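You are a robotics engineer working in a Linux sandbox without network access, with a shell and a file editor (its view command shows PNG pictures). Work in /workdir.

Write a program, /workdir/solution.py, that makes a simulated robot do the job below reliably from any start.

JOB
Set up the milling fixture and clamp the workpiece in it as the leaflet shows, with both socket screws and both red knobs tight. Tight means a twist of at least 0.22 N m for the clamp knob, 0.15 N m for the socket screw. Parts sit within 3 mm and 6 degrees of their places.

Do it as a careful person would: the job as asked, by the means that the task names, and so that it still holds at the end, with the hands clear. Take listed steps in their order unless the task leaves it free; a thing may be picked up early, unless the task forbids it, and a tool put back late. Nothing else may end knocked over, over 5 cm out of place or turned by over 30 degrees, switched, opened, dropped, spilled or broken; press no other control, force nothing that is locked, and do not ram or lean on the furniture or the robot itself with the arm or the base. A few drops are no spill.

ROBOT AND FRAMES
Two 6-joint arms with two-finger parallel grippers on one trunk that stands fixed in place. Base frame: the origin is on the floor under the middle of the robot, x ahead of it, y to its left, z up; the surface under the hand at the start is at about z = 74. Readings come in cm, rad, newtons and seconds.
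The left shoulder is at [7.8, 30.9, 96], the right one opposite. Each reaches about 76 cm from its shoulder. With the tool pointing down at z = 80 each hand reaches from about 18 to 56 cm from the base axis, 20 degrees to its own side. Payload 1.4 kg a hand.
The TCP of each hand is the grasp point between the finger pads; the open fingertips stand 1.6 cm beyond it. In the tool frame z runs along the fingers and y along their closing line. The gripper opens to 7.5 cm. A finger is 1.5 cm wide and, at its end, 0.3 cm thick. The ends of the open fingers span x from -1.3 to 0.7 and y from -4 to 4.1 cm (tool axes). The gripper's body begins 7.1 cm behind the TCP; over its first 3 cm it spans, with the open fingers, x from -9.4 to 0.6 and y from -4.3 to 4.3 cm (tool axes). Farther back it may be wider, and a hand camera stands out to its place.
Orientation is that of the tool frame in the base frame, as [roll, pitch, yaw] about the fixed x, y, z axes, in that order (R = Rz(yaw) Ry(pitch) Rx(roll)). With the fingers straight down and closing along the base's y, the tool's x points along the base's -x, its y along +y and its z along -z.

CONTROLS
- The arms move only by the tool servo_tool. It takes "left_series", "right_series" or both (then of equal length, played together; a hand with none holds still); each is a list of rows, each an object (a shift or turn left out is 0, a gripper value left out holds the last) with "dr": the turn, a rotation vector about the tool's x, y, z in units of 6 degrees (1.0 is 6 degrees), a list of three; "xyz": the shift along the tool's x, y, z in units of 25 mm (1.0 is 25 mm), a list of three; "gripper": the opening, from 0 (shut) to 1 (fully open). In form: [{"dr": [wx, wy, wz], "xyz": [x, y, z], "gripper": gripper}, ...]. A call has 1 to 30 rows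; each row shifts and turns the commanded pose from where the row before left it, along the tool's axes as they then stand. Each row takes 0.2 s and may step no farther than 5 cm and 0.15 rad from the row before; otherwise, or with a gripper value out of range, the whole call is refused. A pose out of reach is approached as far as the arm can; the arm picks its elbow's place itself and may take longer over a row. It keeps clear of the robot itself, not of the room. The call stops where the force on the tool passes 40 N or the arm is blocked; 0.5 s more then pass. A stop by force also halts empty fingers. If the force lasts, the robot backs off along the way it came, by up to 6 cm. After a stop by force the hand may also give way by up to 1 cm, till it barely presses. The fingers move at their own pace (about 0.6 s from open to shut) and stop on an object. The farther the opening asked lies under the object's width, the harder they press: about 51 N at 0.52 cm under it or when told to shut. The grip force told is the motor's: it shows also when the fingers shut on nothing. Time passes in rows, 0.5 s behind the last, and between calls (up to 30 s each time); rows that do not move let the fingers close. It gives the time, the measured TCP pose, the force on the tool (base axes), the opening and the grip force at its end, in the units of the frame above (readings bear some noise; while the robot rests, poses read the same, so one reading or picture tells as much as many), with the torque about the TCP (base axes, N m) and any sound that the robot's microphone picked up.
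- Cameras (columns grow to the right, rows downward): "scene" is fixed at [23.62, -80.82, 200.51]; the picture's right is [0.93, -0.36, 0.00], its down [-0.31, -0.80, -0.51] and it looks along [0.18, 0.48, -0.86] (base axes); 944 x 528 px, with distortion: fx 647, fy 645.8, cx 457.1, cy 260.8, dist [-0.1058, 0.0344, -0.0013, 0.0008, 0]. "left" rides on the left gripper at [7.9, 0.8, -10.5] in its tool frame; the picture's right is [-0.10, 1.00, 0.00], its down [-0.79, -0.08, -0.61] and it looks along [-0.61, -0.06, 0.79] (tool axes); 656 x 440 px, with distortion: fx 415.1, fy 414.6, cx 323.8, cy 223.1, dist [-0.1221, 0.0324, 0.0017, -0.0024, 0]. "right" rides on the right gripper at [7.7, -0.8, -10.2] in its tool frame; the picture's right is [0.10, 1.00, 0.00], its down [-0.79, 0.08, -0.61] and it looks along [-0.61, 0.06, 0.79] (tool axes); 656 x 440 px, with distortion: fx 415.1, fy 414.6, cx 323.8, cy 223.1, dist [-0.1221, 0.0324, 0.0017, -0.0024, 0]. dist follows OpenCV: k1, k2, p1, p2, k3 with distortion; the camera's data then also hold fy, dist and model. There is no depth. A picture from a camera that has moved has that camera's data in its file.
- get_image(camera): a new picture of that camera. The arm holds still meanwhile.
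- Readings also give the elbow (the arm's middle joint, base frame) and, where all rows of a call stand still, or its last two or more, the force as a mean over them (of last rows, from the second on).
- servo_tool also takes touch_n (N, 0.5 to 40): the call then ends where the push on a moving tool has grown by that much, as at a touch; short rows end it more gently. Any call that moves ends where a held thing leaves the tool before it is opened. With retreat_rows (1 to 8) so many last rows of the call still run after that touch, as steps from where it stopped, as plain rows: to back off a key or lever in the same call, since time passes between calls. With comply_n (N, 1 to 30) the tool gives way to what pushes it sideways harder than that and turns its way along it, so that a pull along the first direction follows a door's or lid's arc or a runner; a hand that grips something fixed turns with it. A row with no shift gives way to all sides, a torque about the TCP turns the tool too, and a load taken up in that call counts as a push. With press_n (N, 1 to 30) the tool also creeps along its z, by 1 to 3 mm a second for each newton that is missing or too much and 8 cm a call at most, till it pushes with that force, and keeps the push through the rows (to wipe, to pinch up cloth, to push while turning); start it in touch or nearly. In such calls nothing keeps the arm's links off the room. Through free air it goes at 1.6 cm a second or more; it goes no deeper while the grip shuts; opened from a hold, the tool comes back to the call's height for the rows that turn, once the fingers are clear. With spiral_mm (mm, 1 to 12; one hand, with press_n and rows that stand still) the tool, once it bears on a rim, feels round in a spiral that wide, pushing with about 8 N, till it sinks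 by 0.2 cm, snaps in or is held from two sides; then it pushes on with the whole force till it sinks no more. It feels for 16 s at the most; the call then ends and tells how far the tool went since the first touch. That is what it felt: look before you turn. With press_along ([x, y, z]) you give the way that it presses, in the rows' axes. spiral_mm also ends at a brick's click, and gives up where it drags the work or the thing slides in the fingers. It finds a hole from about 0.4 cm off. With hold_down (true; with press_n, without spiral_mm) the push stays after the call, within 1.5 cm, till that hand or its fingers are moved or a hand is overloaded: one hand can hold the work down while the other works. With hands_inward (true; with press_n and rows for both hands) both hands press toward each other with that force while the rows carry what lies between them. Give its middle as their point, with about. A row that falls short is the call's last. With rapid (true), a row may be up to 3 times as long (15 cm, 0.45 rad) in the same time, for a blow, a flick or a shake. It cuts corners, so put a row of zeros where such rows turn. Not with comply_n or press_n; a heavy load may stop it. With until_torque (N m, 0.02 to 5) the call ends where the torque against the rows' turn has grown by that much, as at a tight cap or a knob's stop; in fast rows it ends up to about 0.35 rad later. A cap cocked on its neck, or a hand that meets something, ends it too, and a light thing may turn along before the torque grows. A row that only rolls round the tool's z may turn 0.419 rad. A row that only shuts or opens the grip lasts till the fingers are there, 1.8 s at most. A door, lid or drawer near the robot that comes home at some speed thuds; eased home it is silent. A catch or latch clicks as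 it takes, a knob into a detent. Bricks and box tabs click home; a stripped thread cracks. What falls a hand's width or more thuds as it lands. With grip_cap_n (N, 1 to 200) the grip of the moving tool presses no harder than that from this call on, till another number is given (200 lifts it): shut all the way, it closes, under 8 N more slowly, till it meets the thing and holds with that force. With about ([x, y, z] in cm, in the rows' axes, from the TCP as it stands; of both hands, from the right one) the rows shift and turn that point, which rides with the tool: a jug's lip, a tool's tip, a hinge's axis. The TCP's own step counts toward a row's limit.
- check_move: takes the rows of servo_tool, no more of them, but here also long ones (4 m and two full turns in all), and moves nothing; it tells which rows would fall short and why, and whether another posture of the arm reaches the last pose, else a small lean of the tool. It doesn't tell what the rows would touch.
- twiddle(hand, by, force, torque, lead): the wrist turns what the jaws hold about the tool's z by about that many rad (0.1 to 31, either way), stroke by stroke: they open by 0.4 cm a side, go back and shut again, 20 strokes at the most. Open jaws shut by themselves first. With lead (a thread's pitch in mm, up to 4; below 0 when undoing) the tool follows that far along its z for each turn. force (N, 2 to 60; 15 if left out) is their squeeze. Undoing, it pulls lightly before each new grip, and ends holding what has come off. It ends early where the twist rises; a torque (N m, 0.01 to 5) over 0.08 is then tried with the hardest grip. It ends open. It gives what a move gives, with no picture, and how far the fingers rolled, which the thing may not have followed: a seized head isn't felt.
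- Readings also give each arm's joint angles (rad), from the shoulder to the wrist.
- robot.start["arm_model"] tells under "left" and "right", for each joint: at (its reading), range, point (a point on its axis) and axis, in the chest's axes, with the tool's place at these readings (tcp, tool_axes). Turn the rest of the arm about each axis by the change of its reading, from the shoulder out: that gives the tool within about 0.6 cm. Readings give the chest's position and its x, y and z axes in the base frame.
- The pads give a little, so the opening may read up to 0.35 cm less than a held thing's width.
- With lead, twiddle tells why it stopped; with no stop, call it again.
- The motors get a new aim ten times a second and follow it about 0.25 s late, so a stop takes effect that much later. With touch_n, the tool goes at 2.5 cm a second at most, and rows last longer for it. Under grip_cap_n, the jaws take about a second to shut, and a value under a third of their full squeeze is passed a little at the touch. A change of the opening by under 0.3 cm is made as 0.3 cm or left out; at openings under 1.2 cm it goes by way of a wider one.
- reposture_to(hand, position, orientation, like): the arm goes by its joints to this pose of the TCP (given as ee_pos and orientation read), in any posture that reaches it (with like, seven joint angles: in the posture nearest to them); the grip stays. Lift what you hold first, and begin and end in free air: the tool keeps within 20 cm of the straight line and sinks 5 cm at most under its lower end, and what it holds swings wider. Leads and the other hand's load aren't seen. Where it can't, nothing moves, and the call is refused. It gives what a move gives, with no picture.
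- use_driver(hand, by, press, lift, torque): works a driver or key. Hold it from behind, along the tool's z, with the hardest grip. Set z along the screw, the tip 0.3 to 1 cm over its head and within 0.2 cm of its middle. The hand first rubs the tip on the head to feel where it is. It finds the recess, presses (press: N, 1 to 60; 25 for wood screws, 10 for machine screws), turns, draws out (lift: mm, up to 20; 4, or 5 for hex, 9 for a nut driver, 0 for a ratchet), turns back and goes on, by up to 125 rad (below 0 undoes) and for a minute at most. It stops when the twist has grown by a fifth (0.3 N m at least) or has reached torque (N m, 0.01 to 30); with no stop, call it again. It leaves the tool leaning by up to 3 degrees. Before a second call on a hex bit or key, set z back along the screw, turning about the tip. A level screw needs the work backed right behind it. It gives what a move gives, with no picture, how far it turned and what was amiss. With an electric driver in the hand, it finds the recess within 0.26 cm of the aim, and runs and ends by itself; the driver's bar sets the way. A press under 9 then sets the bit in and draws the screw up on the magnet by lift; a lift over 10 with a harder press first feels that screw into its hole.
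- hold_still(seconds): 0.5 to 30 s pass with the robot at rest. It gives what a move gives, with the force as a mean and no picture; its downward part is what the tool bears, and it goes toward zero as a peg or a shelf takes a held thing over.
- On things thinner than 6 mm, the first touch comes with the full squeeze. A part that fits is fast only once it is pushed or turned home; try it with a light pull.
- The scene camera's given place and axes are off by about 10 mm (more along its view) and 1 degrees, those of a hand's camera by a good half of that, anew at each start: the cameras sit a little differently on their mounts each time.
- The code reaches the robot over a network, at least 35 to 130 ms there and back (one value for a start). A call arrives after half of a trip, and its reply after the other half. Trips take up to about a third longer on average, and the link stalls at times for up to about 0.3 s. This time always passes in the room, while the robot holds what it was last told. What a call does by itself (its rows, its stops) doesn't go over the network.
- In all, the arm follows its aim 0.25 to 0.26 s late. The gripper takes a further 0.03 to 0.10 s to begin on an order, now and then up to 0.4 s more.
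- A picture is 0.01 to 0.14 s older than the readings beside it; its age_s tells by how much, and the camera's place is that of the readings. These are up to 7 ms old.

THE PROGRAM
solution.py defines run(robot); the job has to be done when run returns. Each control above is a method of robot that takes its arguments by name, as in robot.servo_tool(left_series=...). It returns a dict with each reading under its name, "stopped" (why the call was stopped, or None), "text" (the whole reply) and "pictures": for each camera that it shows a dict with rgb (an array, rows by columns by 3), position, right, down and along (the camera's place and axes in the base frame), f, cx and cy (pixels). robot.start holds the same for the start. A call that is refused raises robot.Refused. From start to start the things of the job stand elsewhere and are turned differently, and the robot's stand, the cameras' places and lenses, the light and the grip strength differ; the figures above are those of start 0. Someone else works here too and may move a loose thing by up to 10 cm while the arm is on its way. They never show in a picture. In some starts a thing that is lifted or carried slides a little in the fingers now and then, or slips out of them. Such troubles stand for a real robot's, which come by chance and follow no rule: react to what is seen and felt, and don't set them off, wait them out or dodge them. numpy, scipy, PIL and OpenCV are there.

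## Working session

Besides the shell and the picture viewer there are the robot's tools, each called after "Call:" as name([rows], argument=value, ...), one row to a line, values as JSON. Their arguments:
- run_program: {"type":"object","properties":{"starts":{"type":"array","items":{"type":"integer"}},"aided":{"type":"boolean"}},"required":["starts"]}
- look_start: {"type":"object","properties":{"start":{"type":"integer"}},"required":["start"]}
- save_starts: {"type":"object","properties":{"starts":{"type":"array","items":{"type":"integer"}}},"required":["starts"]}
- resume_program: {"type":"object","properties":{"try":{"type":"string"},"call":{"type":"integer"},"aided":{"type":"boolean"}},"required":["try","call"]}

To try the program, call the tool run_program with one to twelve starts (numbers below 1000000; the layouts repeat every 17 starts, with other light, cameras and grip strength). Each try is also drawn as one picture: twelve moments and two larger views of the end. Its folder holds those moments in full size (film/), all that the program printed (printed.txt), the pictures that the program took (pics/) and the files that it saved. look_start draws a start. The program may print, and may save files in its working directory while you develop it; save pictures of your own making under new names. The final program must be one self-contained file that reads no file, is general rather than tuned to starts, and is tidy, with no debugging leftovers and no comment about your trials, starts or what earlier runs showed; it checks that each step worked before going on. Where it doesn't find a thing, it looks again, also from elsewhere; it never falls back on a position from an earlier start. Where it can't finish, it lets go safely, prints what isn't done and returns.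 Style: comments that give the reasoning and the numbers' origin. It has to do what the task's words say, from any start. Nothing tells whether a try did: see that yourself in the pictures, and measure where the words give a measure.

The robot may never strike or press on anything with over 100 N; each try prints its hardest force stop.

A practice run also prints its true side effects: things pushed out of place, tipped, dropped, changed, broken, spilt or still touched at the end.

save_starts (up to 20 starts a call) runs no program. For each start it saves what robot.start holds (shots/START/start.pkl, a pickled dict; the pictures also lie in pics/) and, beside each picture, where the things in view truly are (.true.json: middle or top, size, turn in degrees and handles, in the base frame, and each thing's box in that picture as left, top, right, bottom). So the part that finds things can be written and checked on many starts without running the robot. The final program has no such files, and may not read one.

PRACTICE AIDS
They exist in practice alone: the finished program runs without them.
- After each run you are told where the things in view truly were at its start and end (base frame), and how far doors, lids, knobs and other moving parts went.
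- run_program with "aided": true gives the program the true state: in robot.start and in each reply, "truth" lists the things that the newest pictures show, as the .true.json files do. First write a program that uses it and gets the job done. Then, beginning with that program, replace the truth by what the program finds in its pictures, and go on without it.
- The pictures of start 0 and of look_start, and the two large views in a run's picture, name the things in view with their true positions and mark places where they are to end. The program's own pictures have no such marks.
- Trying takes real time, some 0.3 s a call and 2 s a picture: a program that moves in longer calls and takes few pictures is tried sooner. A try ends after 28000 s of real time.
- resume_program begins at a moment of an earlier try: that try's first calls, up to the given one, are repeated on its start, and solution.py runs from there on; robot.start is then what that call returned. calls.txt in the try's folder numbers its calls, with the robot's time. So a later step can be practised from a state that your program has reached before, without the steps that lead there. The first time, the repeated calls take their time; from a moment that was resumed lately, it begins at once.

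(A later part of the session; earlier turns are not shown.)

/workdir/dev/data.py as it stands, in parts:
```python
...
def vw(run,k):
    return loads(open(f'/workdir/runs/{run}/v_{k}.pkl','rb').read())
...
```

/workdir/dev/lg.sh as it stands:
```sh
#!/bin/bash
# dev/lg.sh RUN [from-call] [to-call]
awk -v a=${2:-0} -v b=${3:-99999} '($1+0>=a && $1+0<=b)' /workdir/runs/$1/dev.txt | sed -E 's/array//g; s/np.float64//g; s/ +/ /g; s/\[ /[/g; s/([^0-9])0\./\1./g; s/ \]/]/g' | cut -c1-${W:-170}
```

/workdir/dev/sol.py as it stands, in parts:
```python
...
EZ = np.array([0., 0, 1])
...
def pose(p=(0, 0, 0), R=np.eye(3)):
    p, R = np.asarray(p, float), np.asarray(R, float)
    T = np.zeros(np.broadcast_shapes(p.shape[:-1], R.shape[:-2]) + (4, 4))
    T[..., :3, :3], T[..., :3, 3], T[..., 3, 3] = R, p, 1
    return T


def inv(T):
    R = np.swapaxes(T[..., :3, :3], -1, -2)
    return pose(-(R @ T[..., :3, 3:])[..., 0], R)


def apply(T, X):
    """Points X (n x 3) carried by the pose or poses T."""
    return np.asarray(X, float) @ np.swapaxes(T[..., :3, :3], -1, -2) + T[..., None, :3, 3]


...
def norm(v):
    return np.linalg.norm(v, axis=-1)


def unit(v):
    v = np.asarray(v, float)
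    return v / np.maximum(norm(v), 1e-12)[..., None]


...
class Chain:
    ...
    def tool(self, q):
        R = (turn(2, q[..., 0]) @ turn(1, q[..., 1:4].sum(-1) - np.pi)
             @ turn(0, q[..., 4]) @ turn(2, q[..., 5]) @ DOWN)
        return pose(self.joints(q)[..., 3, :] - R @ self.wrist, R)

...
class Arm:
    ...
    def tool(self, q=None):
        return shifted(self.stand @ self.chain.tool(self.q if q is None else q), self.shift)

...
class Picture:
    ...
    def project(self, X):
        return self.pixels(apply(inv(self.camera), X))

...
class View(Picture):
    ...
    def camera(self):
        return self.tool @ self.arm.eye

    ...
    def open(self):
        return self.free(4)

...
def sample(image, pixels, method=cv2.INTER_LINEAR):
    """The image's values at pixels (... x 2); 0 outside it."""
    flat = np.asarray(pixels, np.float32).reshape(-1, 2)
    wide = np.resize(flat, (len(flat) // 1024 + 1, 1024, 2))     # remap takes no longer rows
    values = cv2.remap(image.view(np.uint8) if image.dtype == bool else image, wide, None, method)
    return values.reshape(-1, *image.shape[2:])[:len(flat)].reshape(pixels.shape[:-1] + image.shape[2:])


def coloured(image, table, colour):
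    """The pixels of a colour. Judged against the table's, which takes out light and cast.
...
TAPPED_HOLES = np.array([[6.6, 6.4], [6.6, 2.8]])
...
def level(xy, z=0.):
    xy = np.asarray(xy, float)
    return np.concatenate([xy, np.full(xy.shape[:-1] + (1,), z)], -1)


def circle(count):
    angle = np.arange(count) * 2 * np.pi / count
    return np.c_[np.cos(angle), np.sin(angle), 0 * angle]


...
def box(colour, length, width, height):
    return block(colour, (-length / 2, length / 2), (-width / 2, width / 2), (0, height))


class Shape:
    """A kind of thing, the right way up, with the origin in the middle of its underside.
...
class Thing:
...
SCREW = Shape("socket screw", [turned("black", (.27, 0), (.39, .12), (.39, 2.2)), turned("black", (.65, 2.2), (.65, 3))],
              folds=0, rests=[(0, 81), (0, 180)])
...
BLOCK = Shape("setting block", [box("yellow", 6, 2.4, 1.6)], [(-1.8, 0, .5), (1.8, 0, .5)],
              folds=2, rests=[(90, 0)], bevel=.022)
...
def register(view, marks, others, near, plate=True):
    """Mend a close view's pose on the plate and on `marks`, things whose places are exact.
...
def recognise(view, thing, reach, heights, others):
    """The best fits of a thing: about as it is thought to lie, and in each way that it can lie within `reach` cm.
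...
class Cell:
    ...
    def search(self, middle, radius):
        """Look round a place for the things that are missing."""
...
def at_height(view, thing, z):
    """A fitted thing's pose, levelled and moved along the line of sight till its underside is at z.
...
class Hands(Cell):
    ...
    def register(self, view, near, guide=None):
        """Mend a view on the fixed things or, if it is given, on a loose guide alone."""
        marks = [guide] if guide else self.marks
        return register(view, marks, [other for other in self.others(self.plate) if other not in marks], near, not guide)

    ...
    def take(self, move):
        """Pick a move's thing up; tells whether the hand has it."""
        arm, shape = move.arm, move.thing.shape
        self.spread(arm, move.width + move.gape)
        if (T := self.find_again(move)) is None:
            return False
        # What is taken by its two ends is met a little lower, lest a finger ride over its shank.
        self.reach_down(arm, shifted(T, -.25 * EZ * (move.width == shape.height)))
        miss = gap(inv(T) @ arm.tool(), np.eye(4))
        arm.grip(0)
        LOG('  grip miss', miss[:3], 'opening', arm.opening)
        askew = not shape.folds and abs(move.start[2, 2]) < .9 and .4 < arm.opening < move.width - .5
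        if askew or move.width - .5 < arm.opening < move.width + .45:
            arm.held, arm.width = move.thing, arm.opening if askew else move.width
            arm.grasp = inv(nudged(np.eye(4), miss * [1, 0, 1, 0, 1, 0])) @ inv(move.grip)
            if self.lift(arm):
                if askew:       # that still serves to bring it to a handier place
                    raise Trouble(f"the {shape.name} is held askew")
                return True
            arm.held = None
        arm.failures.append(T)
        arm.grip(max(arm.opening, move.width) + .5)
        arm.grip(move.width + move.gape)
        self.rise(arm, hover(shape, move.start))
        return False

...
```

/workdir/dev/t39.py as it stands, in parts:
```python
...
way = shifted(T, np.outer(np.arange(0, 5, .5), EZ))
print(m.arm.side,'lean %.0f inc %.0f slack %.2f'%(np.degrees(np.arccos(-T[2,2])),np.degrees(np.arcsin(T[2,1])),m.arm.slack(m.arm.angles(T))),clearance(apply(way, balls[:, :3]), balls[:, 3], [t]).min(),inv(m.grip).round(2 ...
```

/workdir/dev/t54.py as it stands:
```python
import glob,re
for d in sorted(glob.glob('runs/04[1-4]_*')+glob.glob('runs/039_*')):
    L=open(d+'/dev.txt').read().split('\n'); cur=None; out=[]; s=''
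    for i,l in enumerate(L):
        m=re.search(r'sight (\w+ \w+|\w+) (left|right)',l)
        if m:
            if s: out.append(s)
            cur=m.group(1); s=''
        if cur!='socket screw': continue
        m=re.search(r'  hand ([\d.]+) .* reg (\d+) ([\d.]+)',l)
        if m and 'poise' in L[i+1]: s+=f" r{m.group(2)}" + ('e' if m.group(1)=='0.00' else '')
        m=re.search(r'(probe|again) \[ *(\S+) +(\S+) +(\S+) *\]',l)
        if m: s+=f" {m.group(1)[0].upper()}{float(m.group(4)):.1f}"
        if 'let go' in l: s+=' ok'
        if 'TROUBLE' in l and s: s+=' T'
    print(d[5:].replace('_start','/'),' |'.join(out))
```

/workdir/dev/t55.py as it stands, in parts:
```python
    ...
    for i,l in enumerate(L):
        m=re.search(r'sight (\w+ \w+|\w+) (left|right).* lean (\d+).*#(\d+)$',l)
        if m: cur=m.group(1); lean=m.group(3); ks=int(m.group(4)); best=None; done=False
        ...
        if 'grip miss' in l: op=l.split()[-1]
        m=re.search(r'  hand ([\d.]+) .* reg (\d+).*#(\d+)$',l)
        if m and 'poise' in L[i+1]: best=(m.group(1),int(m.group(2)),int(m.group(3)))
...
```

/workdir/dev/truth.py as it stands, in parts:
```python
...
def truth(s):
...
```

```bash
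cd /workdir && sed -i "s/glob.glob('runs\/04\[1-4\]_\*')+glob.glob('runs\/039_\*')/glob.glob('runs\/046_*')/" dev/t54.py && python3 dev/t54.py | cut -c1-330; cat > dev/t59.py <<'E'
from data import *
import glob,re
for d in sorted(glob.glob('runs/046_*')):
    run=d[5:]; L=open(d+'/dev.txt').read().split('\n'); cur=None; best=None
    for i,l in enumerate(L):
        m=re.search(r'sight (\w+ \w+|\w+) (left|right).* lean (\d+).*#(\d+)$',l)
        if m: cur=m.group(1); lean=m.group(3); ks=int(m.group(4)); best=None; done=False
        if cur!='socket screw' or done: continue
        if 'grip miss' in l: op=l.split()[-1]
        m=re.search(r'  hand ([\d.]+) .* reg (\d+).*#(\d+)$',l)
        if m and 'poise' in L[i+1]: best=(m.group(1),int(m.group(2)),int(m.group(3)))
        if ' probe' in l and best:
            done=True; v,th=vw(run,best[2]); tr=getattr(v,'truth',None)
            if tr is None: continue
            e=th[0].middle-tr[0]
            if norm(e)>2: e=e*np.nan
            g=inv(v.tool)@th[0].T; head=apply(g,[[0,0,2.6]])[0]
            print(run[9:],best[2],v.arm.side[0],'fit',best[0],'reg',best[1],'o',op,'lean %.0f'%np.degrees(np.arccos(-v.tool[2,2])),'head',head[[0,2]],'err',e,'tilt %.0f'%tr[2],'shift',v.arm.shift, re.sub(' +',' ',l[l.index('probe')+6:]).split(']')[0])
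E
python3 dev/t59.py | sort -k5,5 | cut -c1-170
```

```text
046/83  r53e P1.4 r27e r25e P1.5 r29e P1.7 r23e P1.6 r25e P1.6 T | r61e r53e P1.2 ok | r23e r49e P1.0 T | r24e P1.2 ok
046/84  r71e r105e P0.8 ok | r166 r169 P0.8 ok | r169 P1.5 r163 P0.8 ok
046/85  r0e r0e P1.2 ok | r27e P1.1 ok T
046/86  r45e P1.4 r41e r45e P1.3 ok T | r146 P1.3 ok | r152 P1.4 r145 r139 P1.4 r151 P1.6 r146 r146 P1.5 r146 P1.5 T | r154 P1.3 ok | r98 r132 P1.3 ok
046/87  r167 r162 P1.4 ok | r22e r33e P1.1 ok
046/88  r146 P1.5 r141 P1.4 r84 P1.7 r72 r78 P1.4 ok | r144 P1.1 ok
046/94  r38e r56e P1.0 ok | r163 r165 P1.1 ok
046/97  r171 P1.6 r132 r154 P1.6 r157 P1.7 r72 r79 P1.7 r72 P1.8 T | r170 P1.6 r169 r166 P1.4 ok | r159 P1.5 r147 P1.4 ok T | r154 P1.9 r156 r157 P1.8 r157 P1.8 r153 r159 P1.7 r156 P1.7 T
046/99  r0e r0e P1.7 r0e P1.4 r0e P1.2 ok | r154 P1.4 ok
83 17 l fit 0.00 reg 53 o 1.17 lean 49 head [-0.11  1.31] err [-0.02  0.09  0.01] tilt 3 shift [ 0.12  0.   -0.07] [-0.09 -0.65 1.24
83 24 r fit 0.00 reg 49 o 1.17 lean 49 head [0.01 1.33] err [-0.01 -0.18  0.16] tilt 2 shift [-0.01 -0.16  0.15] [0.29 0.06 0.96
83 29 r fit 0.00 reg 24 o 1.15 lean 48 head [-0.22  1.39] err [ 0.07 -0.05  0.16] tilt 1 shift [-0. -0. -0.] [0.13 0.06 1.19
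83 7 l fit 0.00 reg 53 o 1.15 lean 47 head [0.02 1.38] err [-0.04  0.12 -0.25] tilt 1 shift [ 0.12 -0.05 -0.05] [-0.37 0.01 1.44
84 10 l fit 0.00 reg 105 o 1.17 lean 43 head [-0.15  1.39] err [nan nan nan] tilt 81 shift [-0.07 -0.09  0.13] [-0.3 -0.32 0.76
85 19 r fit 0.00 reg 27 o 1.18 lean 36 head [-0.04  1.25] err [-0.02 -0.11  0.16] tilt 0 shift [-0.05 -0.09  0.1 ] [-0.12 -0.06 1.09
85 8 r fit 0.00 reg 0 o 1.18 lean 43 head [-0.06  1.34] err [0.06 0.1  0.14] tilt 3 shift [-0. -0. -0.] [-0.04 -0.04 1.17
86 10 l fit 0.00 reg 45 o 1.16 lean 42 head [0.07 1.5 ] err [nan nan nan] tilt 81 shift [ 0.07  0.09 -0.01] [-0.13 -0.07 1.43
87 18 r fit 0.00 reg 33 o 1.16 lean 48 head [-0.29  1.41] err [-0.07 -0.08  0.03] tilt 2 shift [-0.04  0.02 -0.08] [-0.19 0.2 1.08
94 11 l fit 0.00 reg 56 o 1.15 lean 48 head [-0.01  1.39] err [-0.02  0.18 -0.04] tilt 3 shift [-0.18  0.16 -0.04] [-0.33 -0.04 1. 
99 8 r fit 0.00 reg 0 o 1.17 lean 48 head [-0.44  1.4 ] err [ 0.15 -0.02  0.14] tilt 2 shift [-0.  0. -0.] [-0.08 -0.07 1.67
97 10 r fit 0.51 reg 171 o 1.15 lean 41 head [-0.03  1.37] err [ 0.09 -0.04 -0.09] tilt 3 shift [ 0.07 -0.03 -0.16] [-0.03 0.06 1.62
84 25 r fit 0.60 reg 169 o 1.17 lean 59 head [0.18 1.26] err [0.21 0.04 0.01] tilt 1 shift [ 0.1  -0.09 -0.05] [ 0.14 -0.03 1.54
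87 10 r fit 0.70 reg 162 o 1.16 lean 45 head [-0.27  1.58] err [nan nan nan] tilt 81 shift [ 0.15  0.06 -0.2 ] [0.18 0.22 1.4 
97 63 r fit 0.71 reg 154 o 1.18 lean 41 head [-0.52  1.2 ] err [-0.28  0.01  0.31] tilt 13 shift [ 0.04 -0.09 -0.14] [0.1 0.02 1.93
94 19 r fit 0.72 reg 165 o 1.15 lean 46 head [-0.02  1.34] err [nan nan nan] tilt 0 shift [ 0.1   0.17 -0.02] [-0.29 -0.12 1.07
88 19 r fit 0.73 reg 144 o 1.18 lean 53 head [-0.32  1.49] err [ 0.11  0.05 -0.05] tilt 2 shift [ 0.04 -0.16 -0.17] [-0.18 -0.04 1.15
86 59 l fit 0.74 reg 132 o 1.21 lean 24 head [0.02 1.01] err [ 0.22  0.07 -0.05] tilt 2 shift [ 0.18 -0.09 -0.24] [-0.65 -0.08 1.28
88 8 r fit 0.74 reg 146 o 1.18 lean 52 head [-0.34  1.48] err [nan nan nan] tilt 81 shift [ 0.06 -0.17 -0.17] [-0.1 -0.27 1.48
84 18 l fit 0.75 reg 169 o 1.19 lean 31 head [0.18 0.68] err [nan nan nan] tilt 81 shift [ 0.15 -0.05 -0.17] [-0.83 -0.52 0.78
97 73 r fit 0.76 reg 133 o 1.16 lean 53 head [-0.2   1.43] err [ 0.21  0.08 -0.06] tilt 1 shift [ 0.04 -0.01 -0.12] [ 0.02 -0.1 1.61
86 49 r fit 0.77 reg 154 o 1.16 lean 42 head [-0.04  1.3 ] err [ 0.11  0.08 -0.03] tilt 1 shift [ 0.13  0.16 -0.05] [-0.05 0.03 1.31
86 39 r fit 0.78 reg 152 o 1.16 lean 42 head [0.01 1.34] err [ 0.11  0.03 -0.01] tilt 2 shift [ 0.17  0.13 -0.06] [0.01 0.03 1.44
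86 28 r fit 0.80 reg 146 o 1.17 lean 42 head [-0.12  1.5 ] err [nan nan nan] tilt 81 shift [ 0.15  0.12 -0.02] [0.02 0.11 1.3 
99 18 r fit 0.80 reg 154 o 1.17 lean 42 head [-0.11  1.38] err [nan nan nan] tilt 0 shift [ 0.08  0.07 -0.16] [-0.05 0.1 1.4 
97 45 r fit 0.81 reg 159 o 1.16 lean 47 head [-0.09  1.55] err [nan nan nan] tilt 0 shift [ 0.02 -0.08 -0.13] [ 0.27 -0.08 1.52
97 20 r fit 0.82 reg 170 o 1.15 lean 42 head [-0.17  1.42] err [ 0.27  0.02 -0.06] tilt 2 shift [ 0.03 -0.02 -0.17] [-0.04 0.01 1.56
```

```bash
cd /workdir && cat > dev/t60.py <<'E'
from data import *
import glob,re
ims=[];R=[]
for d in sorted(glob.glob('runs/04[36]_*')):
    run=d[5:]; L=open(d+'/dev.txt').read().split('\n')
    for l in L:
        m=re.search(r'  block ([\d.]+) .*#(\d+)$',l)
        if not m or float(m.group(1))<.45: continue
        v,th=vw(run,int(m.group(2))); b=th[0]; b.T=at_height(v,b,0); out=[]
        for hole in sorted(apply(b.T,level(np.array(BLOCK.holes)[:,:2])),key=lambda h:-h[1]):
            q,seen=recognise(v,Thing(SCREW,pose(hole)),0,(),[b])[0]
            X=hole+np.vstack([.55*circle(12)+2.95*EZ]); dark=coloured(sample(v.image,v.project(X))[None],v.arm.table,'black').mean()
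            out.append('%.2f %.2f d%.2f'%(q,norm((at_height(v,seen,0)[:3,3]-hole)[:2]),dark))
        print(run[2:].replace('_start','/'),m.group(2),'el %.0f'%np.degrees(np.arcsin(unit(v.camera[:3,3]-b.middle)[2])),' | '.join(out))
E
python3 dev/t60.py | paste - - | cut -c1-170
```

```text
3/72 12 el 51 0.61 0.12 d0.75 | 0.12 0.41 d0.00	3/72 18 el 53 0.69 0.06 d1.00 | 0.70 0.20 d0.58
3/73 17 el 56 0.72 0.15 d0.42 | 0.11 0.38 d0.42	3/73 25 el 70 0.79 0.08 d0.50 | 0.78 0.13 d0.58
3/75 13 el 58 0.61 0.19 d0.83 | 0.11 0.57 d0.00	3/75 19 el 70 0.79 0.17 d0.50 | 0.76 0.17 d0.42
3/77 27 el 46 0.13 0.43 d0.25 | 0.13 0.62 d0.33	3/78 12 el 61 0.66 0.03 d0.92 | 0.15 0.65 d0.00
3/78 23 el 52 0.70 0.14 d0.75 | 0.11 0.42 d0.50	3/78 31 el 53 0.72 0.18 d0.58 | 0.68 0.12 d0.75
3/79 15 el 59 0.63 0.06 d0.83 | 0.13 0.37 d0.00	3/79 23 el 68 0.71 0.04 d0.67 | 0.76 0.13 d0.50
3/80 22 el 36 0.62 0.23 d0.58 | 0.10 0.88 d0.00	3/82 15 el 48 0.11 0.91 d0.58 | 0.10 0.76 d0.58
3/82 27 el 54 0.13 0.87 d0.00 | 0.13 0.41 d0.00	3/82 37 el 48 0.10 0.58 d0.08 | 0.11 0.58 d0.00
3/82 44 el 39 0.63 0.19 d0.50 | 0.09 0.92 d0.00	3/82 53 el 41 0.66 0.14 d0.67 | 0.59 0.26 d0.58
3/91 21 el 46 0.64 0.08 d1.00 | 0.13 0.49 d0.17	3/91 33 el 50 0.72 0.05 d0.92 | 0.60 0.10 d0.92
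6/83 14 el 65 0.14 0.33 d0.17 | 0.23 0.52 d0.00	6/83 21 el 63 0.73 0.17 d0.75 | 0.15 0.41 d0.00
6/83 27 el 64 0.75 0.20 d0.50 | 0.30 0.14 d0.00	6/83 33 el 62 0.77 0.11 d0.75 | 0.69 0.06 d0.92
6/84 15 el 53 0.60 0.28 d0.67 | 0.13 0.41 d0.08	6/84 23 el 55 0.71 0.03 d0.92 | 0.13 0.39 d0.50
6/84 29 el 50 0.61 0.18 d0.58 | 0.69 0.08 d0.92	6/85 12 el 51 0.72 0.11 d0.75 | 0.13 0.48 d0.00
6/85 17 el 53 0.71 0.11 d0.67 | 0.12 0.45 d0.00	6/85 22 el 63 0.73 0.05 d0.83 | 0.71 0.12 d0.75
6/86 19 el 61 0.13 0.57 d0.00 | 0.13 0.61 d0.00	6/86 31 el 54 0.72 0.13 d0.67 | 0.11 0.40 d0.00
6/86 35 el 48 0.68 0.15 d0.67 | 0.11 0.59 d0.00	6/86 47 el 47 0.66 0.21 d0.75 | 0.12 0.48 d0.00
6/86 56 el 45 0.68 0.07 d1.00 | 0.53 0.33 d0.42	6/86 63 el 51 0.72 0.18 d0.67 | 0.68 0.07 d1.00
6/87 13 el 71 0.73 0.11 d0.58 | 0.15 0.22 d0.00	6/87 22 el 73 0.73 0.07 d0.50 | 0.74 0.11 d0.58
6/88 17 el 55 0.66 0.11 d0.83 | 0.33 1.09 d0.00	6/88 23 el 53 0.67 0.13 d0.83 | 0.67 0.15 d0.42
6/94 14 el 50 0.70 0.13 d0.58 | 0.11 0.57 d0.58	6/94 23 el 38 0.66 0.19 d0.58 | 0.63 0.28 d0.50
6/97 18 el 42 0.11 0.86 d0.17 | 0.10 0.66 d0.00	6/97 25 el 50 0.69 0.08 d0.83 | 0.14 0.49 d0.00
6/97 51 el 53 0.71 0.19 d0.58 | 0.57 0.30 d0.83	6/97 71 el 50 0.12 0.48 d0.00 | 0.62 0.19 d0.58
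6/97 79 el 47 0.67 0.22 d0.58 | 0.64 0.08 d0.92	6/99 14 el 52 0.69 0.13 d0.75 | 0.12 0.48 d0.00
6/99 22 el 49 0.68 0.09 d0.58 | 0.66 0.09 d0.75	
```

```bash
cd /workdir && sed -n 75,182p dev/src/40_shapes.py; cat dev/t51.py
```

```text
class Piece:
    """A convex piece of a thing, with its faces' planes and points along its edges."""

    def __init__(self, colour, points, turned=False):
        self.colour, self.points, self.turned = colour, np.asarray(points, float), turned
        low, high = self.points.min(0), self.points.max(0)
        self.middle, self.half = (low + high) / 2, (high - low) / 2
        hull = ConvexHull(self.points)
        self.planes = np.unique(hull.equations.round(6), axis=0)
        # Each row of `edges`: a point, the edge's direction and length there, its two faces' normals.
        edges = []
        for face, corner in np.argwhere(hull.neighbors > np.arange(len(hull.neighbors))[:, None]):
            normals = hull.equations[[face, hull.neighbors[face, corner]], :3]
            if normals[0] @ normals[1] < .9999:
                a, b = self.points[np.delete(hull.simplices[face], corner)]
                count = min(int(norm(b - a) / .2) + 1, 40)
                edges += [np.r_[a + (b - a) * (k + .5) / count, (b - a) / count, normals.ravel()] for k in range(count)]
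        self.edges = np.array(edges)

    def distance(self, X):
        """Distance of points from the box or cylinder round the piece; below 0 inside."""
        if self.colour == "paper":
            return (X @ self.planes[:, :3].T + self.planes[:, 3]).max(-1)
        d = abs(X - self.middle)
        if self.turned:
            d = np.stack([np.hypot(d[..., 0], d[..., 1]), d[..., 2]], -1) - self.half[::2]
        else:
            d = d - self.half
        return norm(np.maximum(d, 0)) + np.minimum(d.max(-1), 0)

    def hides(self, eye, X):
        """Whether the piece lies between the eye and each point."""
        height = self.planes[:, :3] @ eye + self.planes[:, 3] + .02
        slope = (X - eye) @ self.planes[:, :3].T
        with np.errstate(divide="ignore", invalid="ignore"):
            crossing = -height / slope
        enters = np.where(slope < 0, crossing, 0).max(1, initial=0)
        return enters < np.where(slope >= 0, crossing, 1).min(1, initial=1)


def turned(colour, *profile, at=(0, 0)):
    """A piece from its (radius, height) pairs."""
    return Piece(colour, np.vstack([r * circle(24) + [*at, z] for r, z in profile]), True)


def block(colour, x, y, z):
    return Piece(colour, corners(x, y, z))


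def box(colour, length, width, height):
    return block(colour, (-length / 2, length / 2), (-width / 2, width / 2), (0, height))


class Shape:
    """A kind of thing, the right way up, with the origin in the middle of its underside.

    `holes` are (x, y, radius), right through. `folds` is how many turned copies look the
    same; 0 for a round thing. `rests` are the (roll, pitch) in degrees at which it can lie.
    A `bevel` draws the edges that a picture shows inward.
    """

    def __init__(self, name, pieces, holes=(), folds=1, rests=(), colour=None, grams=0, bevel=0.):
        self.name, self.pieces, self.holes, self.folds, self.grams = name, pieces, holes, folds, grams
        self.rests = [turn(1, rad(pitch)) @ turn(0, rad(roll)) for roll, pitch in ((0, 0), *rests)]
        self.colour = colour or pieces[-1].colour
        self.points = np.vstack([piece.points for piece in pieces])
        self.middle = (self.points.min(0) + self.points.max(0)) / 2
        self.radius = norm(self.points - self.middle).max()
        self.height = self.points[:, 2].max()
        ring = circle(20)
        rims = [np.c_[[x, y, z] + r * ring, np.cross(EZ, ring) * r * np.pi / 10, np.tile(np.r_[up, up], (20, 1))]
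                for x, y, r in holes for z, up in ((self.height, EZ), (0, -EZ))]
        # Bare steel mirrors the table and hardly shows: beside a coloured piece its edges count half.
        faint = lambda piece: np.repeat([1, .5 if piece.colour == "steel" != self.colour else 1, 1, 1], 3)
        edges = np.vstack([piece.edges * faint(piece) for piece in pieces])
        edges[:, :3] -= bevel * (edges[:, 6:9] + edges[:, 9:])
        self.edges = np.vstack([edges, *rims])
        # Some points all over its outside, for the clearance when it is carried.
        self.skin = self.edges[np.unique(np.round(self.edges[:, :3] / .7), axis=0, return_index=True)[1], :3]

    def resting(self, R, place):
        """The pose with the axes R whose middle is over `place` and whose lowest point is at its height."""
        T = pose(place - R @ self.middle, R)
        return shifted(T, EZ * (place[2] - apply(T, self.points)[:, 2].min()))

    def attitudes(self, step=10, rests=None):
        """The different ways it can lie, every so many degrees."""
        for rest in rests or self.rests:
            span = 360 if abs(rest[2, 2]) < .99 else 360 / self.folds if self.folds else 1
            yield from turn(2, rad(np.arange(0, span, step))) @ rest

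    def outline(self, eye):
        """The edges that show from a point: outlines, creases over 35 degrees and holes' rims."""
        X, first, second = self.edges[:, :3], self.edges[:, 6:9], self.edges[:, 9:]
        a, b = ((eye - X) * first).sum(1) > 0, ((eye - X) * second).sum(1) > 0
        bend = (first * second).sum(1)
        edges = self.edges[(a != b) | (a & ((bend < .82) | (bend > .9999)))]
        for piece in self.pieces if len(self.pieces) > 1 else ():
            edges = edges[~piece.hides(eye, edges[:, :3])]
        return edges


class Thing:
    def __init__(self, shape, T):
        self.shape, self.T = shape, T

from data import *
import glob,re,copy,collections
cases=collections.defaultdict(list)
for f in sorted(glob.glob('runs/04[1-3]_*/dev.txt')):
    run=f.split('/')[1]; cur=None; first=False
    for l in open(f):
        if ' sight ' in l: cur=' '.join(re.split(' left| right',l.split('sight ')[1])[:1]); first=0
        m=re.search(r'#(\d+)',l)
        if cur and ' hand ' in l and m and 'ERR' in l and 'reg' in l and int(re.search(r'reg (\d+)',l)[1])>(60 if 'screw' in cur else 80) and float(l.split('hand')[1].split()[0])>.5:
            first+=1
            if first<=2: cases[cur].append((run,int(m[1])))
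def inset(shape,b):
    s=copy.copy(shape); e=s.edges.copy(); n1,n2=e[:,6:9],e[:,9:]; real=(n1*n2).sum(1)<.82
    e[real,:3]-=b*(n1+n2)[real]; s.edges=e; return s
for name,cs in cases.items():
    out=collections.defaultdict(list)
    for run,k in cs[::max(len(cs)//30,1)]:
        view,things=vw(run,k); t=things[0]
        if t.shape.name!=name or norm(view.truth[0]-t.middle)>.8: continue
        sight=unit(t.middle-view.camera[:3,3])
        for b in (0,.015,.03):
            g=inv(view.tool)@shifted(t.T,view.truth[0]-t.middle)
            share,g=fit_in_hand(view,inset(t.shape,b),g)
            e=apply(view.tool@g,[t.shape.middle])[0]-view.truth[0]
            out[b].append([e@sight,norm(e[:2]),e[2],share])
    for b,v in out.items(): v=np.array(v); print(f'{name:14}',b,len(v),'mean',v.mean(0),'sd',v.std(0)[:3])
```

```bash
cd /workdir && cat > dev/t61.py <<'E'
from data import *
import glob,re,copy,collections
def variant(b): return Shape("setting block", [box("yellow", 6, 2.4, 1.6)], [(-1.8, 0, .5), (1.8, 0, .5)],folds=2, rests=[(90, 0)], bevel=b)
V={b:variant(b) for b in (-.01,0,.011,.022)}
out=collections.defaultdict(list)
for d in sorted(glob.glob('runs/04[2346]_*')):
    run=d[5:]; L=open(d+'/dev.txt').read().split('\n'); cur=None; per=0
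    for i,l in enumerate(L):
        m=re.search(r'sight (\w+ \w+|\w+) (left|right)',l)
        if m: cur=m.group(1); per=0
        m=re.search(r'  hand ([\d.]+) .* reg (\d+).*#(\d+)$',l)
        if cur!='socket screw' or not m or 'poise' not in L[i+1] or 'probe' not in L[i+2] or int(m[2])<26 or per>1: continue
        B=re.search(r'B\[([^\]]*)\]y(-?\d+)',L[i+2])
        v,th=vw(run,int(m[3]))
        if not B or not hasattr(v,'truth') or len(th)<2 or norm(th[0].middle-v.truth[0])>1.2: continue
        per+=1
        block=np.array(B[1].split(),float)+level(TAPPED_HOLES.mean(0),.8); g=inv(v.tool)@th[0].T; guide=th[1]
        if norm(block-guide.middle)>.4: continue
        s=unit(th[0].middle-v.camera[:3,3]); h=unit(level(s[:2]))
        for b,shape in V.items():
            good,share=register(v,[Thing(shape,guide.T)],[th[0]],level(th[0].T[:2,3],1.6),False)
            e=apply(v.tool@g,[SCREW.middle])[0]-guide.middle-(v.truth[0]-block)
            out['side' if float(m[1]) else 'end',b].append([e@h,e@np.cross(EZ,h),e[2],share])
for k,v in sorted(out.items()): v=np.array(v); print(k,len(v),'mean',v.mean(0),'sd',v.std(0)[:3])
E
python3 dev/t61.py
```

```text
('end', -0.01) 30 mean [-0.07 -0.01  0.32  0.62] sd [0.09 0.07 0.24]
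('end', 0) 30 mean [-0.07 -0.01  0.29  0.66] sd [0.09 0.07 0.25]
('end', 0.011) 30 mean [-0.06 -0.01  0.26  0.67] sd [0.09 0.07 0.25]
('end', 0.022) 30 mean [-0.07 -0.    0.25  0.76] sd [0.08 0.07 0.24]
('side', -0.01) 30 mean [-0.15  0.05  0.09  0.66] sd [0.13 0.1  0.09]
('side', 0) 30 mean [-0.08  0.04  0.06  0.69] sd [0.12 0.1  0.09]
('side', 0.011) 30 mean [-0.01  0.03  0.02  0.75] sd [0.12 0.1  0.08]
('side', 0.022) 30 mean [ 0.06  0.02 -0.02  0.77] sd [0.13 0.1  0.09]
```

```bash
cd /workdir && (W=140 dev/lg.sh 046_start83 150 240; W=140 dev/lg.sh 046_start86 440 540;  W=140 dev/lg.sh 046_start97 170 300; W=140 dev/lg.sh 046_start88 190 330 ) | grep -E 'check|hand|poise|probe|block|TROU' | sed -E 's/^ ?[0-9]+ [0-9]+ //; s/ y-?[0-9]+ t/ t/' | cut -c1-125
```

```text
sight setting block right cost 1.9 r0 lean 30 q [.82 .82 .39] off [-.08 -.1 .13] ERR[-.29 -.13 .13] t0 #1
hand .97 [-.09 .12 -.74] reg 122 .64 [.08 -. -.08] at [-.07 -.19 .97] ERR[-.07 .02 .07] t1 #2
poise 2 [-.02 -.] [-.2 .1 -.1] 1.11
probe [.03 .04 .05] [-2.5 -1.6 2.3]
hand .79 [.01 -.02 -.06] reg 0 .00 [.08 -. -.08] at ERR[-.04 -.04 .08] t1 #3
hand .80 [-. . -.01] reg 132 .64 [.06 . -.09] at [-.05 .06 .07] ERR[-.05 -.04 .07] t1 #4
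check .92 [-. .06] -.25 ERR[-. -.04 .] t0 #5
hand .00 [. . .] reg 53 .84 [.12 -.05 -.05] at [.17 .23 1.85] ERR[-.04 .12 -.25] t1 #7
poise 2 [.02 .03] [-.1 .7 -.2] 2.19
probe [-.37 .01 1.44] [-2. -.4 2.7] S[-.3 . 1.6]t1 B[-.1 . -.]y0t0
hand .00 [. . .] reg 27 .37 [-.53 .56 -.11] at [-1.28 .68 1.52] ERR[-.63 .71 -.28] t2 #8
poise 5 [.04 -.02] [-.8 -.3 .] 1.53
hand .00 [. . .] reg 25 .43 [-.53 .56 -.11] at [.53 -.04 1.49] ERR[-.63 .79 -.21] t3 #9
poise 0 [-.04 -.] [-.7 -.4 .] 1.49
probe [-.05 -.04 1.53] [-1.4 .6 1.9] S[.5 -.7 1.6]t1 B[.3 -.6 -.]y9t0
hand .00 [. . .] reg 29 .52 [-.57 .53 -.12] at [-.08 -.06 1.86] ERR[-.68 .76 -.14] t1 #10
poise 2 [.01 .02] [1.5 -.2 -.] 1.44
probe [.03 .3 1.66] [-2.3 .8 2.5] S[.7 -.4 1.6]t2 B[.3 -.6 -.]y9t0
hand .00 [. . .] reg 23 .37 [-.57 .53 -.12] at [-. .29 1.72] ERR[-.72 .65 -.08] t2 #11
poise 5 [.06 -.01] [.7 -.6 -.] 1.20
probe [-.05 -.22 1.59] [-1.5 1.4 3.] S[.6 -.9 1.6]t1 B[.3 -.6 -.]y9t0
hand .00 [. . .] reg 25 .46 [-.57 .53 -.12] at [.14 -.13 2.07] ERR[-.69 .75 -.13] t2 #12
poise 1 [-.02 -.01] [. -.1 .2] 1.48
probe [. .48 1.55] [-1.5 .1 2.] S[.6 -.2 1.6]t0 B[.3 -.6 -.]y9t0
TROUBLE the socket screw won't go in
block .93 [-.07 .07] 1.00 ERR[-.08 -.02 .11] t0 #35
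hand .62 [.05 -.08 .88] reg 0 .00 [-. .01 .] at ERR[. -.06 .18] t81 #37
hand .78 [.15 -.06 -.17] reg 152 .89 [.17 .13 -.06] at [-.21 .15 1.69] ERR[.11 .03 -.01] t2 #39
poise 7 [-.02 -.01] [-.2 .4 -.1] 2.00
probe [.01 .03 1.44] [-.4 -.1 1.3] S[-.1 . 1.5]t1 B[-. .1 -.]y0t0
hand .78 [.12 .1 -.2] reg 145 .85 [.12 .17 -.06] at [-.22 -.16 1.66] ERR[.1 .04 -.04] t2 #40
poise 1 [.01 -.01] [-. .5 .1] 2.23
hand .79 [.01 -.01 .09] reg 139 .85 [.16 .17 -.06] at [.54 .47 2.26] ERR[.12 .04 -.04] t2 #41
poise 0 [-.01 -.02] [. .6 -.] 2.26
probe [.03 .04 1.42] [-2.1 -.6 .9] S[-.1 . 1.5]t2 B[-. .1 -.]y0t0
hand .80 [.12 .13 -.15] reg 151 .89 [.12 .17 -.05] at [-.15 -.04 1.69] ERR[.08 .05 -.01] t2 #42
poise 6 [-.02 -.03] [-.3 1.4 -.] 2.07
probe [-.18 -.11 1.6] [-.9 -.3 .8] S[-.2 -.2 1.6]t2 B[-. . -.]y-1t0
hand .77 [-.01 .02 -.25] reg 146 .86 [.14 .16 -.06] at [-.14 -.06 1.71] ERR[.1 .04 .01] t2 #43
poise 6 [.05 -.03] [-.2 -.1 .1] 1.84
hand .79 [. -. -.1] reg 146 .86 [.15 .17 -.05] at [.62 .6 1.86] ERR[.09 .07 -.05] t1 #44
poise 0 [.01 -.01] [-. -.1 -.] 1.86
probe [.11 .26 1.47] [.2 -.4 2.4] S[-. .2 1.5]t1 B[-. .1 -.]y0t0
hand .74 [.08 .1 -.08] reg 146 .86 [.12 .17 -.09] at [.08 .23 1.73] ERR[.08 .03 -.07] t1 #45
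poise 4 [.01 .02] [.2 .2 .1] 1.75
probe [-.24 -.23 1.54] [-1.2 -.2 1.7] S[-.3 -.3 1.6]t1 B[-. .1 -.]y0t0
TROUBLE the socket screw won't go in
hand .73 [. -.01 .04] reg 125 .70 [-.21 -.11 -.08] at [.04 .07 .06] ERR[.03 -.03 .06] t0 #5
check .91 [.09 .08] -.29 ERR[-.01 -.02 .] t0 #6
hand .81 [-.06 -.11 -.6] reg 0 .00 [-.03 -.03 -.] at ERR[.15 -.12 -.09] t82 #8
hand .51 [. .05 -1.39] reg 171 .93 [.07 -.03 -.16] at [-.1 .08 1.51] ERR[.09 -.04 -.09] t3 #10
poise 12 [-.09 -.01] [.1 -.7 -.2] 1.53
probe [-.03 .06 1.62] [.1 .1 1.1] S[-.2 .1 1.6]t3 B[.1 .1 -.]y0t0
hand .57 [-.01 -.04 -.93] reg 132 .70 [-.04 -.05 -.05] at [-.43 -.05 1.62] ERR[.05 -.07 -.08] t3 #11
poise 8 [.02 .07] [-.1 -.6 -.3] 1.45
hand .60 [. . -.07] reg 154 .89 [-.01 -.05 -.12] at [.49 .41 1.33] ERR[.05 -.02 -.07] t3 #12
poise 8 [-.08 .01] [-.5 -.5 -.3] 1.24
probe [-.03 .11 1.57] [-.7 -.1 .6] S[-.1 .2 1.5]t4 B[-. .1 -.]y0t0
hand .61 [.02 .01 -.72] reg 157 .91 [.02 -.06 -.05] at [-.03 .1 1.97] ERR[.06 -.1 -.03] t4 #13
poise 4 [.02 -.03] [. -.7 -.] 1.33
probe [-.03 -.11 1.7] [-1.6 -1.4 2.3] S[-.1 . 1.6]t4 B[.2 . -.]y4t0
hand .68 [-.02 -.14 1.7] reg 72 .41 [-.06 -.03 -.07] at [-.13 -.23 1.9] ERR[-.01 -.02 -.] t4 #14
poise 7 [.01 .03] [.5 . .4] 1.16
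hand .62 [-.01 -. -.53] reg 79 .45 [-.04 -.02 -.12] at [.62 .41 1.1] ERR[-.01 -.04 -.] t2 #15
poise 2 [.01 .01] [.6 -.5 -.1] 1.06
probe [.34 .22 1.69] [-1.2 -.8 2.8] S[.3 .3 1.6]t3 B[.2 . -.]y4t0
hand .68 [-.07 -.05 .03] reg 72 .43 [-.1 -.04 -.03] at [.31 .05 1.96] ERR[-.1 -.08 -.04] t3 #16
poise 6 [-.01 .02] [-.1 .4 -.1] 1.77
probe [-.27 -.08 1.76] [-.2 -.1 1.8] S[-.2 . 1.6]t4 B[.2 . -.]y4t0
TROUBLE the socket screw won't go in
hand .74 [-.02 . -.23] reg 146 .85 [.06 -.17 -.17] at [-.39 -.41 1.43] ERR[1.14 26. 6.03] t81 #8
poise 3 [-.03 -.04] [.2 .2 .] 1.43
probe [-.1 -.27 1.48] [-.1 -.1 .7] S[-1.5 -26.4 -3.]t81 B[-.1 -.2 -.]y1t0
hand .71 [.09 .08 .03] reg 141 .87 [.16 -.09 -.08] at [-. -.31 1.67] ERR[1.51 26.09 6.27] t81 #9
poise 4 [-.04 -.] [.4 -. .1] 1.19
probe [-.24 -.21 1.4] [. -.1 1.8] S[-1.5 -26.4 -3.]t81 B[-.2 -.3 -.]y4t0
hand .74 [.16 .12 .06] reg 84 .49 [.33 -.1 -.1] at [-.23 .02 1.42] ERR[1.28 26.39 6.02] t81 #10
poise 5 [.04 .04] [-.8 .4 .1] 1.83
probe [-.27 -.24 1.69] [-.9 -.9 2.4] S[-1.5 -26.4 -3.]t81 B[-.3 -.2 -.]y5t0
hand .77 [-.07 -.07 .42] reg 72 .44 [.34 -.07 -.1] at [-.49 -.27 1.79] ERR[1.04 26.16 6.39] t81 #11
poise 3 [-.02 -.04] [-. -.1 -.2] 1.52
hand .70 [-.04 .05 .04] reg 78 .49 [.38 -.11 -.12] at [.63 .05 1.44] ERR[2.09 26.42 6.04] t81 #12
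poise 7 [-.01 .06] [.6 .4 .2] 1.41
probe [.04 -.05 1.39] [.3 .1 .5] S[-1.5 -26.4 -3.]t81 B[-.3 -.3 -.]y5t0
hand .70 [-.02 .03 .] reg 101 .59 [-.02 -.19 -.13] at [-.34 -.2 -1.15] ERR[1.18 26.19 3.45] t81 #13
hand .78 [-.06 .08 -.58] reg 112 .66 [-.03 -.21 -.09] at [.01 -.05 -1.21] ERR[1.51 26.33 3.39] t81 #14
check .51 [.68 .53] .00 ERR[2.18 26.93 2.9] t81 #15
check .68 [-.02 -.01] .00 ERR[1.48 26.39 2.9] t81 #16
block .89 [-.06 -.05] 1.00 ERR[-.06 -.05 .1] t0 #17
hand .73 [.03 -.03 -.16] reg 144 .81 [.04 -.16 -.17] at [-.21 -.05 1.75] ERR[.11 .05 -.05] t2 #19
poise 6 [.02 .01] [.3 .1 .1] 1.42
probe [-.18 -.04 1.15] [-.7 -.2 1.1] S[-.2 -.1 1.2]t2 B[-.1 . -.]y-3t0
hand .74 [-.1 .13 -.88] reg 137 .72 [-.06 -.2 -.11] at [-.19 -.16 -1.21] ERR[.02 .04 -.01] t2 #20
hand .79 [-.08 .11 -.37] reg 123 .69 [-.03 -.22 -.1] at [.13 -.02 -1.22] ERR[.02 -.03 .08] t1 #21
check .68 [.03 -.02] .00 ERR[.03 -.02 -.] t0 #22
block .87 [.03 -.07] 1.00 ERR[-.06 -.06 .08] t0 #23
```

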